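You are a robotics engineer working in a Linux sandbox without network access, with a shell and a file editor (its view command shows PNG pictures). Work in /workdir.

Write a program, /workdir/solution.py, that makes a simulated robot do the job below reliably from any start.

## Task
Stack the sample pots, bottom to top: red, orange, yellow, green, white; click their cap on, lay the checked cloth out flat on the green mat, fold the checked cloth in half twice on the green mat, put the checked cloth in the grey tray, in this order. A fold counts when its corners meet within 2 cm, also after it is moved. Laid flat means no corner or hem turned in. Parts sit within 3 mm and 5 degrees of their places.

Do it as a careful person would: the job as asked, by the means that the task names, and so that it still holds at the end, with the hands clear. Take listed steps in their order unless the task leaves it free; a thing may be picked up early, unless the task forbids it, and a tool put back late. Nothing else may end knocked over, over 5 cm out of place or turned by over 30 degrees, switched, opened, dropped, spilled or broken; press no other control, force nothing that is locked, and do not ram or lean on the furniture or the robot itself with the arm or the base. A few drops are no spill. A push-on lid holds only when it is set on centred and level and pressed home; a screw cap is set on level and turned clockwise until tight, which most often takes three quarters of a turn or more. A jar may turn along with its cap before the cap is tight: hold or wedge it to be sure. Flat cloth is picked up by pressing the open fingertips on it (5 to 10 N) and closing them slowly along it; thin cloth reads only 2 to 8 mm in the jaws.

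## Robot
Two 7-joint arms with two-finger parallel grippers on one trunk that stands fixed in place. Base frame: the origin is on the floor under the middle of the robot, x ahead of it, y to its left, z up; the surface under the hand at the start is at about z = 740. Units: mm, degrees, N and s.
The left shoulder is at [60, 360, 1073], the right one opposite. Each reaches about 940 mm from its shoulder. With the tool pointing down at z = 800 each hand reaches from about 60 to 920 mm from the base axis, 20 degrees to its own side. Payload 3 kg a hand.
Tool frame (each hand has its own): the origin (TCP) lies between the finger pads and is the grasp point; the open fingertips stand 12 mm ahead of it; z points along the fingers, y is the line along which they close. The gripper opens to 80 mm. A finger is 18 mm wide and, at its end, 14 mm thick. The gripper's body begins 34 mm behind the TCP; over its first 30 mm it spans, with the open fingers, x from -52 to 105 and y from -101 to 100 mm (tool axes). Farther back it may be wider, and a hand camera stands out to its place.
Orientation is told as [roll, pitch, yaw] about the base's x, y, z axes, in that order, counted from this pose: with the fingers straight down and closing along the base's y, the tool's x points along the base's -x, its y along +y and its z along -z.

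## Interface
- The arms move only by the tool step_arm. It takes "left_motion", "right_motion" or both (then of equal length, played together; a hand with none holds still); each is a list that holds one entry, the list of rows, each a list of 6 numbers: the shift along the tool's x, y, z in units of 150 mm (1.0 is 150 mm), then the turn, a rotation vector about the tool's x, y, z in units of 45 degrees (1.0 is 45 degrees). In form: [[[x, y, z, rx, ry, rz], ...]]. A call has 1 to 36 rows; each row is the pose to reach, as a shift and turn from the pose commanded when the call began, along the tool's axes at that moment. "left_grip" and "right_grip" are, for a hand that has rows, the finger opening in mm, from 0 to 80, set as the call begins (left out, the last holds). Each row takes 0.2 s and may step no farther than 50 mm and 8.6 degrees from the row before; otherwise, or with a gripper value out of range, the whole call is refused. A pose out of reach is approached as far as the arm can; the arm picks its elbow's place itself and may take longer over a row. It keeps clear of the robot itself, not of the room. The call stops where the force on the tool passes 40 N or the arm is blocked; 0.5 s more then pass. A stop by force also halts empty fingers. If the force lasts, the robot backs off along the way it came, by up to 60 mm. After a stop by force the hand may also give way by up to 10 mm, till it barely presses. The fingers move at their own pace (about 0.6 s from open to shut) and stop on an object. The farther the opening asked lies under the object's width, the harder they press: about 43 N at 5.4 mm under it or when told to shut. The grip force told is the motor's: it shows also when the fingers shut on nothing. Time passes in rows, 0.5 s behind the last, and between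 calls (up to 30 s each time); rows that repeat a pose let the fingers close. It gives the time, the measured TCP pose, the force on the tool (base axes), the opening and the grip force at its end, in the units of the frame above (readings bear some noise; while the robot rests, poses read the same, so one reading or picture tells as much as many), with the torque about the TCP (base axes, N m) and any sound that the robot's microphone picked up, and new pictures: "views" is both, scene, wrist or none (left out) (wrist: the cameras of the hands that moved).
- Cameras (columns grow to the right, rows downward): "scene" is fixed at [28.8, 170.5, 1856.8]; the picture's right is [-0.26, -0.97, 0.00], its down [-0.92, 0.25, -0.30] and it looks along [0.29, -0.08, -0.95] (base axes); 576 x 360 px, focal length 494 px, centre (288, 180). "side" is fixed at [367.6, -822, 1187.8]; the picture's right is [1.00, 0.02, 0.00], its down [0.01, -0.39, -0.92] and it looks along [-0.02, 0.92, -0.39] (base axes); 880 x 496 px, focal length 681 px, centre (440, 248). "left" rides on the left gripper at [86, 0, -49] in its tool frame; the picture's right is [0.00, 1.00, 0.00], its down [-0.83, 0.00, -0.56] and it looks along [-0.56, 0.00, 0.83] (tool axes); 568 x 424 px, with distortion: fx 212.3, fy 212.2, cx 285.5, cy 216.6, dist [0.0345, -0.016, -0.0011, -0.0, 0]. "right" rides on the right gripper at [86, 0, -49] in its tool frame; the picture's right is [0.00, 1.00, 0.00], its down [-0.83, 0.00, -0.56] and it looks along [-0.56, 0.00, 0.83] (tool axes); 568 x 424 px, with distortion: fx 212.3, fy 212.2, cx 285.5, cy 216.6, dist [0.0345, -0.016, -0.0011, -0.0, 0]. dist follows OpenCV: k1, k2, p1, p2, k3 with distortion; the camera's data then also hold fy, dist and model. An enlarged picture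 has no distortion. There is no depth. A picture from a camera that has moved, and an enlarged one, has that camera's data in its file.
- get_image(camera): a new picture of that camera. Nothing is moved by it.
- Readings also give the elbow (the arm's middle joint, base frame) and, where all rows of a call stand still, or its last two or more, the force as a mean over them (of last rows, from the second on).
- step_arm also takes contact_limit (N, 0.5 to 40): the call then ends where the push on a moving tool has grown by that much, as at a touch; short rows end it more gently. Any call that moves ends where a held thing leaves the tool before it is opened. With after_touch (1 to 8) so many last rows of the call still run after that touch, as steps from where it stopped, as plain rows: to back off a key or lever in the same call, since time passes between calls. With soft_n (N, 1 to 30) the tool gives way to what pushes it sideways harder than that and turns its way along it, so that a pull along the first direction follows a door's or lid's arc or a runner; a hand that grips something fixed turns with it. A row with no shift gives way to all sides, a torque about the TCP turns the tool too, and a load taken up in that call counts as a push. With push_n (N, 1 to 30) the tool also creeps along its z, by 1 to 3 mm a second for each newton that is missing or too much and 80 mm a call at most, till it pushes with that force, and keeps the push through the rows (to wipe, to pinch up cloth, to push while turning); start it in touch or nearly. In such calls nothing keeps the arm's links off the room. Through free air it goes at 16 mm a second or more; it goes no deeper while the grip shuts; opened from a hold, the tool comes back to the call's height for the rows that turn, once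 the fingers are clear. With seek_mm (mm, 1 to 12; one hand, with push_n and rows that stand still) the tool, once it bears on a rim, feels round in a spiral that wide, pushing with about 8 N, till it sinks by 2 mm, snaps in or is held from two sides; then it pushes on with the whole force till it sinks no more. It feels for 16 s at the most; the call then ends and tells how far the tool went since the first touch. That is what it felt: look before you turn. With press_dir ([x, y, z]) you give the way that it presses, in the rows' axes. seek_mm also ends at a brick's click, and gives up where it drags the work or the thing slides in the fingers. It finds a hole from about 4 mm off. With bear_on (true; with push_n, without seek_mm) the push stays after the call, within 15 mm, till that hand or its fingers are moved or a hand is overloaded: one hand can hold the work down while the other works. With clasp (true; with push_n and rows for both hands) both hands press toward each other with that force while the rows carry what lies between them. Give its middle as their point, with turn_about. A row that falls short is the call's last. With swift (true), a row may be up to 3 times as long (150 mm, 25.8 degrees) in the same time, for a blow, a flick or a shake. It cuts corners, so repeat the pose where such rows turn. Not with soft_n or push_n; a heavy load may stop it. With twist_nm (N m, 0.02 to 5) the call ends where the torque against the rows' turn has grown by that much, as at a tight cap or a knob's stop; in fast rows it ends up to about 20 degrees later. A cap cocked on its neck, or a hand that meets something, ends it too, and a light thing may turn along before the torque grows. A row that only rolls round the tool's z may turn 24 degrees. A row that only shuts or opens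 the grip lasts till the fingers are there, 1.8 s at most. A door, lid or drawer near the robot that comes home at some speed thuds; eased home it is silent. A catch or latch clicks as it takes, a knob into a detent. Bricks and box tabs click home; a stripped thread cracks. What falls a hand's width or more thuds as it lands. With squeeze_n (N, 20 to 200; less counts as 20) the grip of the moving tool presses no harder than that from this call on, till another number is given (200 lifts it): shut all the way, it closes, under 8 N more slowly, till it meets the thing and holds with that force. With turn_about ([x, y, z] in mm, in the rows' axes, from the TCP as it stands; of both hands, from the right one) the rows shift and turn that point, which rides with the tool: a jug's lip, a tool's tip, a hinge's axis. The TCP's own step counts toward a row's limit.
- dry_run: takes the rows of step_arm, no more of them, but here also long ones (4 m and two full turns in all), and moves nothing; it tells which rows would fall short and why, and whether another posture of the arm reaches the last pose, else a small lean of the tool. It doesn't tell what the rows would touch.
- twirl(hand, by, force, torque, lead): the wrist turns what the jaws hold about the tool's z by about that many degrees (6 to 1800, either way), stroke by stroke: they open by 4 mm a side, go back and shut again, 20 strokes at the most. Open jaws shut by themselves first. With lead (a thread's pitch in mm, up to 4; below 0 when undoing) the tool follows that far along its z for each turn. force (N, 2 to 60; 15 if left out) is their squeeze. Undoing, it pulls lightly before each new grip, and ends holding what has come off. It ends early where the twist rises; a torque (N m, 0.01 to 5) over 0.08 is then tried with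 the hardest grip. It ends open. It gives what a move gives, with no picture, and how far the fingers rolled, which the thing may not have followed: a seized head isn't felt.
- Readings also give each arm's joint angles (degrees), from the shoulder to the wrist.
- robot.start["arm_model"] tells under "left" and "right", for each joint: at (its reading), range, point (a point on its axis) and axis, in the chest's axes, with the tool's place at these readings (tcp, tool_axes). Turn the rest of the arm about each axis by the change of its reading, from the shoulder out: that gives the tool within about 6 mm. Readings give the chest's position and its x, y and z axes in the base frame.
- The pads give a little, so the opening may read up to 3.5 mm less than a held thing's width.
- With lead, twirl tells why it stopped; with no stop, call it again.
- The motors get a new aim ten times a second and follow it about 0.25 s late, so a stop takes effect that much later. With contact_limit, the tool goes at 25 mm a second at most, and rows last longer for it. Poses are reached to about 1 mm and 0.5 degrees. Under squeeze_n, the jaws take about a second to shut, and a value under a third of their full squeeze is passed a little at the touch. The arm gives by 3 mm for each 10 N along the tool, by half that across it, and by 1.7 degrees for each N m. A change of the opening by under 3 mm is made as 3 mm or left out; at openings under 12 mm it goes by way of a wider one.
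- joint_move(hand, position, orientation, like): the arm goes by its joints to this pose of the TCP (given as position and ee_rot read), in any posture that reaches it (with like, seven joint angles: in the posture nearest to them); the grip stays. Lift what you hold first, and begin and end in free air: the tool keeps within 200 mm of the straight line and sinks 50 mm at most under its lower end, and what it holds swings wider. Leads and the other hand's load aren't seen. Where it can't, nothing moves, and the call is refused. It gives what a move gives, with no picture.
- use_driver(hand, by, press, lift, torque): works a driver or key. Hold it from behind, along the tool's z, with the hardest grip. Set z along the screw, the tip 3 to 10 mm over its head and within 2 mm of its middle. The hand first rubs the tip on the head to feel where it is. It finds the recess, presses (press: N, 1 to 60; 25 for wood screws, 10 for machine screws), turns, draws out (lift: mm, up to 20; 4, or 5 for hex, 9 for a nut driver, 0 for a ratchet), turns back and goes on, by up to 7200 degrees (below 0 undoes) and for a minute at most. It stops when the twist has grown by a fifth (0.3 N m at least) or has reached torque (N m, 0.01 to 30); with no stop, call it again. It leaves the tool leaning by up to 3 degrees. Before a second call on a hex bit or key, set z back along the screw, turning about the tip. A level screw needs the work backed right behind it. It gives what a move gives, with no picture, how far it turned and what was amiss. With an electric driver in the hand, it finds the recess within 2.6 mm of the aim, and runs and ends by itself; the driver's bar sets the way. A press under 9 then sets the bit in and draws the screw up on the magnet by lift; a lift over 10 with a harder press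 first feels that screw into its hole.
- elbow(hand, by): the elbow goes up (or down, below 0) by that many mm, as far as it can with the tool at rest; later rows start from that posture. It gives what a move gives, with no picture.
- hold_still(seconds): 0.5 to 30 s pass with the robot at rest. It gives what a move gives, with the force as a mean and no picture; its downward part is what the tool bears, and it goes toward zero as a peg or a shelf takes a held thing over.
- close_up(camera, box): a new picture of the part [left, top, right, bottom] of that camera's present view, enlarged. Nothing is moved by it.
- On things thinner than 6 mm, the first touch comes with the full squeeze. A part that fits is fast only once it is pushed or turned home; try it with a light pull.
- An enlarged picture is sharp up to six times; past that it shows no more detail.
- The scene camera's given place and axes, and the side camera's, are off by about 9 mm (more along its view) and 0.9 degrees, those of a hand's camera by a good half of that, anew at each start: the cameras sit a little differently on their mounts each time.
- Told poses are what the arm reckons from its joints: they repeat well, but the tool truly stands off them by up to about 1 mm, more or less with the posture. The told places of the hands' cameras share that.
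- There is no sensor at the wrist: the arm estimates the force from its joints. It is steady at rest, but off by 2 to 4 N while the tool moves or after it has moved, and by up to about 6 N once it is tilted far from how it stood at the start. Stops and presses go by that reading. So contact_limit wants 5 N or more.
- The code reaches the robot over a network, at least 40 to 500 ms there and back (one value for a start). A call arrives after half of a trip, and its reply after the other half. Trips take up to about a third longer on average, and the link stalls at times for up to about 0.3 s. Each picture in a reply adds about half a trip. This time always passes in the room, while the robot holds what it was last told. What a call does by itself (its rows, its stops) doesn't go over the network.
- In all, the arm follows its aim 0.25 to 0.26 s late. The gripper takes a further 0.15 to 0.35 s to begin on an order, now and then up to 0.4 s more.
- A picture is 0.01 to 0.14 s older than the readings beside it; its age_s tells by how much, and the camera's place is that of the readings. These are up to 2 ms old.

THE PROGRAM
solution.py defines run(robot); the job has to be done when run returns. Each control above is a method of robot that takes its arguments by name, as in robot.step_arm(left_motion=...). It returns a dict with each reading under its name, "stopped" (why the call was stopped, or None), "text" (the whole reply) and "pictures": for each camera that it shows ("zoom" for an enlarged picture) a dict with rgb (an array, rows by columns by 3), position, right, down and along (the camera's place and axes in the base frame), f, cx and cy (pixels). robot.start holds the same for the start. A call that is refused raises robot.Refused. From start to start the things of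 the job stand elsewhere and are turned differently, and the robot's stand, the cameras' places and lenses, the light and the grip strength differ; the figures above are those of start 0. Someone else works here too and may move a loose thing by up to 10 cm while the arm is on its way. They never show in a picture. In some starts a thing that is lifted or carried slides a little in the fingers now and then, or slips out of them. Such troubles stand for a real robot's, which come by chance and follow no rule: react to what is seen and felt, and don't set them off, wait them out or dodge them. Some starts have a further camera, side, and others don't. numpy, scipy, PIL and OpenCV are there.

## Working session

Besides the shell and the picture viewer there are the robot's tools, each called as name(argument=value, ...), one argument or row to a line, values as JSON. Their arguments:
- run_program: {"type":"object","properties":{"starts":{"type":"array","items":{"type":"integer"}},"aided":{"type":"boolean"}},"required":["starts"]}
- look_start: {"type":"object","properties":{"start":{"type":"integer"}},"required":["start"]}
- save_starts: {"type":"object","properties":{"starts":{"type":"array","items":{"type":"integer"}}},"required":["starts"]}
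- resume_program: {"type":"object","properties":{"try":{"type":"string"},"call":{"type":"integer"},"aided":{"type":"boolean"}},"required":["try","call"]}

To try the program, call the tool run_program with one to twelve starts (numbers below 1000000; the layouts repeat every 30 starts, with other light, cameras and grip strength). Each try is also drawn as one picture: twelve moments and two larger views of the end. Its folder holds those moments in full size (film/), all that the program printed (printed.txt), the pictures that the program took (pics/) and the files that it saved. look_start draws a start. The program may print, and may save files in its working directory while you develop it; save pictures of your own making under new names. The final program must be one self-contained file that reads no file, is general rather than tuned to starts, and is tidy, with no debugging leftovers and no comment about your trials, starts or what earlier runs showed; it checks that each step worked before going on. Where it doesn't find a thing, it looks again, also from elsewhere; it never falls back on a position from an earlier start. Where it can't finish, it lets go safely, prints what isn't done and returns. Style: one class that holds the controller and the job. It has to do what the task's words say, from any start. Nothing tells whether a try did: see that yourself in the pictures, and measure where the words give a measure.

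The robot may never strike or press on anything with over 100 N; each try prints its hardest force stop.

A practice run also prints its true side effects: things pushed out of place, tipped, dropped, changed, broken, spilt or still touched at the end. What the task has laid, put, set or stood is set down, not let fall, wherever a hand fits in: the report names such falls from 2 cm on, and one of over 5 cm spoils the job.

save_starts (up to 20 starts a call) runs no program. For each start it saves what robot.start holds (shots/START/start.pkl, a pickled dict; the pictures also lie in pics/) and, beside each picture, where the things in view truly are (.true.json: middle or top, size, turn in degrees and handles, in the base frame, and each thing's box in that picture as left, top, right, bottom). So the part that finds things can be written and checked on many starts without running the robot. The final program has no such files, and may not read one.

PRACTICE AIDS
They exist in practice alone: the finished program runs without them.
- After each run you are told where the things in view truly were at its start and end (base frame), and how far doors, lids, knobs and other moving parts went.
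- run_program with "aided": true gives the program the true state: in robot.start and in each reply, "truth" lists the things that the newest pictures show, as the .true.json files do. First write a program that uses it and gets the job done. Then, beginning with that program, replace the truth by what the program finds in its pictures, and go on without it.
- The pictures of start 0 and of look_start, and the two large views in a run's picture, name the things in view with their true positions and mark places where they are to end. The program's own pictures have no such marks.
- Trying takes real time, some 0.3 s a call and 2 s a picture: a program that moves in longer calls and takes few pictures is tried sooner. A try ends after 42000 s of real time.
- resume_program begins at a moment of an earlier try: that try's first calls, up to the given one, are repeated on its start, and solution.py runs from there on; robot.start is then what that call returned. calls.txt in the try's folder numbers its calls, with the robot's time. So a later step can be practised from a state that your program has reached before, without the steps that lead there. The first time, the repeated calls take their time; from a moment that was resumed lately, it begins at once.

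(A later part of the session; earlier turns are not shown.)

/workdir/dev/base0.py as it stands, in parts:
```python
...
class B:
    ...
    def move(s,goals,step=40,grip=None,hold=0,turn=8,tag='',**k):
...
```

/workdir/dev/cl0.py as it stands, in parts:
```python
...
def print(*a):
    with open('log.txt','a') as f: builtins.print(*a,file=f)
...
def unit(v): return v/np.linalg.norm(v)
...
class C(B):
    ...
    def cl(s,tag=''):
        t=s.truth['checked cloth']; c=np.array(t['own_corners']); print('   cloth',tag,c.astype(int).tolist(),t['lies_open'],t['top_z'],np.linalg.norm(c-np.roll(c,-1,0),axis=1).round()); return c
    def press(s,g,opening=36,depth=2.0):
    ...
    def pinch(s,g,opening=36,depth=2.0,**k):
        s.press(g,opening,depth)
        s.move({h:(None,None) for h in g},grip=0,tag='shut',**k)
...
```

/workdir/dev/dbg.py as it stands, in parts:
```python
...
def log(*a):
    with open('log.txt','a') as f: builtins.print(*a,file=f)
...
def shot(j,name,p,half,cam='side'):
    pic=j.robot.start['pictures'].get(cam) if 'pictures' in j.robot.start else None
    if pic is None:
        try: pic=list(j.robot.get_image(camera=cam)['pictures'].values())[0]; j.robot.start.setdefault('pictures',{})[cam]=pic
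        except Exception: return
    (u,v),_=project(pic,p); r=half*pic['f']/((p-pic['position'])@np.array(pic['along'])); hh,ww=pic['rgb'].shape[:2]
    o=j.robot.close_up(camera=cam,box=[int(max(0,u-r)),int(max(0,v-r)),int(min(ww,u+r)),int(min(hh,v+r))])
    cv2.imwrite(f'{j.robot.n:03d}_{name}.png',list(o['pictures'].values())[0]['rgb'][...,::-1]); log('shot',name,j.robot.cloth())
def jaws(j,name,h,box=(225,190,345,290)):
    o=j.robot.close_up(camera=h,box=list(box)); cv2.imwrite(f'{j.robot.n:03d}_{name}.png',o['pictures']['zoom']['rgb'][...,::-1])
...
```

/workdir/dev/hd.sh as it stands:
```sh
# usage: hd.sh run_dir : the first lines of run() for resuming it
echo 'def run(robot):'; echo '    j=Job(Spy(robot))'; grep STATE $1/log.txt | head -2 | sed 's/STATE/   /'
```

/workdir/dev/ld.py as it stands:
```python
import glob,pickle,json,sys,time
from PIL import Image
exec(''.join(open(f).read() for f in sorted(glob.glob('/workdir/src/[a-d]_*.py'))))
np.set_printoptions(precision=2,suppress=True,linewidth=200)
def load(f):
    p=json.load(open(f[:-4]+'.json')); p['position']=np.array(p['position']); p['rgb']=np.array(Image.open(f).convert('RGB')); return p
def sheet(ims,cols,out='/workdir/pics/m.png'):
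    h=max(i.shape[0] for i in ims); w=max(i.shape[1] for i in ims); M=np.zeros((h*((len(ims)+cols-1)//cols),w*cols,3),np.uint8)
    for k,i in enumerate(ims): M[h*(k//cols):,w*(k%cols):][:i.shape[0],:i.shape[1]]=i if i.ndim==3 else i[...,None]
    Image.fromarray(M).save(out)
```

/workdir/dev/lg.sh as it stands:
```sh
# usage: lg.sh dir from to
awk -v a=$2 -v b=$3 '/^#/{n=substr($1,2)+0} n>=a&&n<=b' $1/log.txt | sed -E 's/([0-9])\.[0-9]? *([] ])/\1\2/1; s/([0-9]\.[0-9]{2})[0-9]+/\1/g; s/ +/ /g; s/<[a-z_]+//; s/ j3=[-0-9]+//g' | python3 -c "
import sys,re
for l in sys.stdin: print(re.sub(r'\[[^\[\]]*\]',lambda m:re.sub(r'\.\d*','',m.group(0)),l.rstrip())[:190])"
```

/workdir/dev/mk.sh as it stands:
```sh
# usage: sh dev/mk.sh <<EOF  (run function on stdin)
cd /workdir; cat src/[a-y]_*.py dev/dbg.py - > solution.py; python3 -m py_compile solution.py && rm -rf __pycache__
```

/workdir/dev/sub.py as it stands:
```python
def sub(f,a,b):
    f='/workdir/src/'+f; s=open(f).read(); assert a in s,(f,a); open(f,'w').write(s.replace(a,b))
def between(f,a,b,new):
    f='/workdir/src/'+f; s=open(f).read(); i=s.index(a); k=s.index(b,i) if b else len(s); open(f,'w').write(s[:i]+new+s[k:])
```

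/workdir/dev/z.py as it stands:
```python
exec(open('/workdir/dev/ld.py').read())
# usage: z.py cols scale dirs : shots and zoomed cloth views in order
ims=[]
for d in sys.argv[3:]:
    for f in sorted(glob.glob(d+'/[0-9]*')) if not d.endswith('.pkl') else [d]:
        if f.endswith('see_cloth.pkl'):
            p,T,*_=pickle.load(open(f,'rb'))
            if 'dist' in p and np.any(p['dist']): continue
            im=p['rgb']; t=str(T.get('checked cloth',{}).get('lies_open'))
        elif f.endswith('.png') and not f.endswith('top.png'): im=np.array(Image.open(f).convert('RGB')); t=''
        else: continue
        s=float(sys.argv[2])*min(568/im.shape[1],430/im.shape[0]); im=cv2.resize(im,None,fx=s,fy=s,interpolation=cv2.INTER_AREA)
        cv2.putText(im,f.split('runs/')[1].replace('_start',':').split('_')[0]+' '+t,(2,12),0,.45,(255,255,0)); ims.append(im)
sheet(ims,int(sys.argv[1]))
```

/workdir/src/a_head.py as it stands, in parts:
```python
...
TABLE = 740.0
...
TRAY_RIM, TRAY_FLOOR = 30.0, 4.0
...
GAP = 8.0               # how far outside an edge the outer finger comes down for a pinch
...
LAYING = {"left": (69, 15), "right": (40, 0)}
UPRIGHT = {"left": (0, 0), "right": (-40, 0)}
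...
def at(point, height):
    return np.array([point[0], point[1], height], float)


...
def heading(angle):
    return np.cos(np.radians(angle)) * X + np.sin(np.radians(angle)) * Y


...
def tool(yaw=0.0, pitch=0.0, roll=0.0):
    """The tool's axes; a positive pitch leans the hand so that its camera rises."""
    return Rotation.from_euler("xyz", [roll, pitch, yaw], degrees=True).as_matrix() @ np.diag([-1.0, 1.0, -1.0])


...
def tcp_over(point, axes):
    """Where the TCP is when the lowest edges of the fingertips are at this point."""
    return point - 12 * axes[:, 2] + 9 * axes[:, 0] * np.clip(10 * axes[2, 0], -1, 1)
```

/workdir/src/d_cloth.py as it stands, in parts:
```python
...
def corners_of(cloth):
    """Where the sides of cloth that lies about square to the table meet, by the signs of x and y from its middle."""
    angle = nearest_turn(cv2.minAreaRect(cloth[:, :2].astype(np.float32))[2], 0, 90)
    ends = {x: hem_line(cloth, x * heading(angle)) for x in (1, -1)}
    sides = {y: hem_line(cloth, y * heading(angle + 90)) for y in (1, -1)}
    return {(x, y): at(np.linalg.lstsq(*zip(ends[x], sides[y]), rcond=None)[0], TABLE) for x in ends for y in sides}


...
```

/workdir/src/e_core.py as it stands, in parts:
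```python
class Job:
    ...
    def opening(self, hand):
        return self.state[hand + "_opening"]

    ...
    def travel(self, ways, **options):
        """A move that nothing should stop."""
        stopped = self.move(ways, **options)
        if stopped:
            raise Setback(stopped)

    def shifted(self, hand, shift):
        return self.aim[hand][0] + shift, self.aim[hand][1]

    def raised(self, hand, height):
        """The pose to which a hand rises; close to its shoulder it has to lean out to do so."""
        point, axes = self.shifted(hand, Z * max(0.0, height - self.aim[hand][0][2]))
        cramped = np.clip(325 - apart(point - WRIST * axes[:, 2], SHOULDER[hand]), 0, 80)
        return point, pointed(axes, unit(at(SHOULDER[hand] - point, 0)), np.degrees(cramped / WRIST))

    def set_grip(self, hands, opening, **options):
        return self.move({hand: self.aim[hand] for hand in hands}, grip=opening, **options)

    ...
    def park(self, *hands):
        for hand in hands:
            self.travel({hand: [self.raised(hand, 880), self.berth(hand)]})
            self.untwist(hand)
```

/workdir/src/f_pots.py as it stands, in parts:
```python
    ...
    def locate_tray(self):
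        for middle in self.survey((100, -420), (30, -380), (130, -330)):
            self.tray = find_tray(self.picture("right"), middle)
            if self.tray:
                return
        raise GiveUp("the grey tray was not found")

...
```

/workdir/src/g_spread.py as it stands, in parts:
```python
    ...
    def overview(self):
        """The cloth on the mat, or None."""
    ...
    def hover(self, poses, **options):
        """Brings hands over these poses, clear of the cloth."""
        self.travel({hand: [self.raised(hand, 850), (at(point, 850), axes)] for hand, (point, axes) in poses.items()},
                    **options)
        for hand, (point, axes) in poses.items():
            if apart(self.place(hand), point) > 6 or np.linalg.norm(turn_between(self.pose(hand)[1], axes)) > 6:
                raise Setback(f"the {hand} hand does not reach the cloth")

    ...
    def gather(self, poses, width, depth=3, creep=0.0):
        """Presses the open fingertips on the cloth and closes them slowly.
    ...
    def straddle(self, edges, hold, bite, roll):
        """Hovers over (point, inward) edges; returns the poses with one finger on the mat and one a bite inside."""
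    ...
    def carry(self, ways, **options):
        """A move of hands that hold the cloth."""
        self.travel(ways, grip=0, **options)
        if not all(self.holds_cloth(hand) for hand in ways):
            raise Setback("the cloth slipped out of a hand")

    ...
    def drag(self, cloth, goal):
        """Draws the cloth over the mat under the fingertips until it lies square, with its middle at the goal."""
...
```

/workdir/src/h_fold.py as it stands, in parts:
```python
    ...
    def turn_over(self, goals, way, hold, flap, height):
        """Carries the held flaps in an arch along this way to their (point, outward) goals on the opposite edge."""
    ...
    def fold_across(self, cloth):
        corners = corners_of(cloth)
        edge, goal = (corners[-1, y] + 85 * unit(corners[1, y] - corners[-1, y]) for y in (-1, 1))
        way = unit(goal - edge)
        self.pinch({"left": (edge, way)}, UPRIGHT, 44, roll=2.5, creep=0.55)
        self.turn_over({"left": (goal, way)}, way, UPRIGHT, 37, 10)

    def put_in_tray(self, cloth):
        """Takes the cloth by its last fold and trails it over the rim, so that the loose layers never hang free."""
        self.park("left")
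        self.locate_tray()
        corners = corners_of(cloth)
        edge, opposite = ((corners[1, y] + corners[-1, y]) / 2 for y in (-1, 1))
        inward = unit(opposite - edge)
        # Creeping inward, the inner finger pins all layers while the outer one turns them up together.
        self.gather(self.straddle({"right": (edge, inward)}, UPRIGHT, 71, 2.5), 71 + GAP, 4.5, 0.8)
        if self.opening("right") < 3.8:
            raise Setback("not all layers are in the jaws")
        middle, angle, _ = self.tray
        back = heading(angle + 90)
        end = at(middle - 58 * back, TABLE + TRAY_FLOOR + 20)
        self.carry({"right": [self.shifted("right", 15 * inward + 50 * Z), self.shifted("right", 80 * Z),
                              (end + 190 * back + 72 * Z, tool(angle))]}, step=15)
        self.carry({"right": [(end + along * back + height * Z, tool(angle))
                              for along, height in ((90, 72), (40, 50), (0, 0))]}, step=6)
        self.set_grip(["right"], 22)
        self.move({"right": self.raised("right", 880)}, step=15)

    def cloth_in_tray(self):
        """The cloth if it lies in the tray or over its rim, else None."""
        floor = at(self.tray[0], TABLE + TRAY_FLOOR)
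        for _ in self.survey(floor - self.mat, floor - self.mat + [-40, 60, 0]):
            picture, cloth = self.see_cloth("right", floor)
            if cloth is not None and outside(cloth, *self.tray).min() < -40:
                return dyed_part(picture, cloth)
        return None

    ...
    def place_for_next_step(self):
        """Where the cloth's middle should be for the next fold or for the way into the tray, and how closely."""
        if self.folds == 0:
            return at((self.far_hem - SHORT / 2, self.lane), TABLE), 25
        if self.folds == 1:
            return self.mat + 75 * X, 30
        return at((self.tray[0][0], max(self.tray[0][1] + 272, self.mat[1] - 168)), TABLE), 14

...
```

View /workdir/pics/m.png

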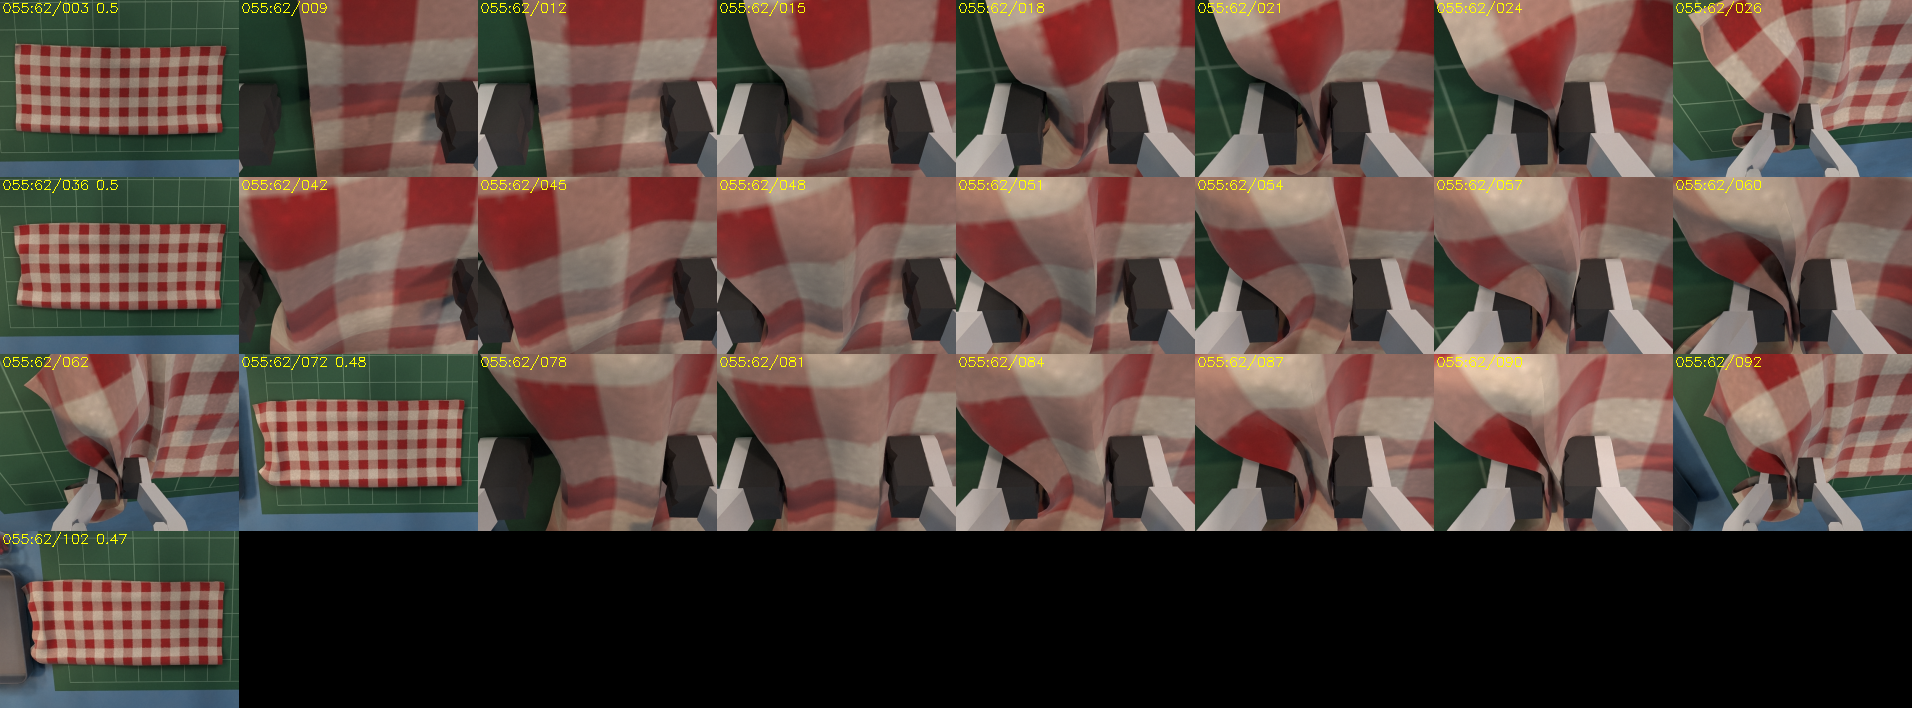

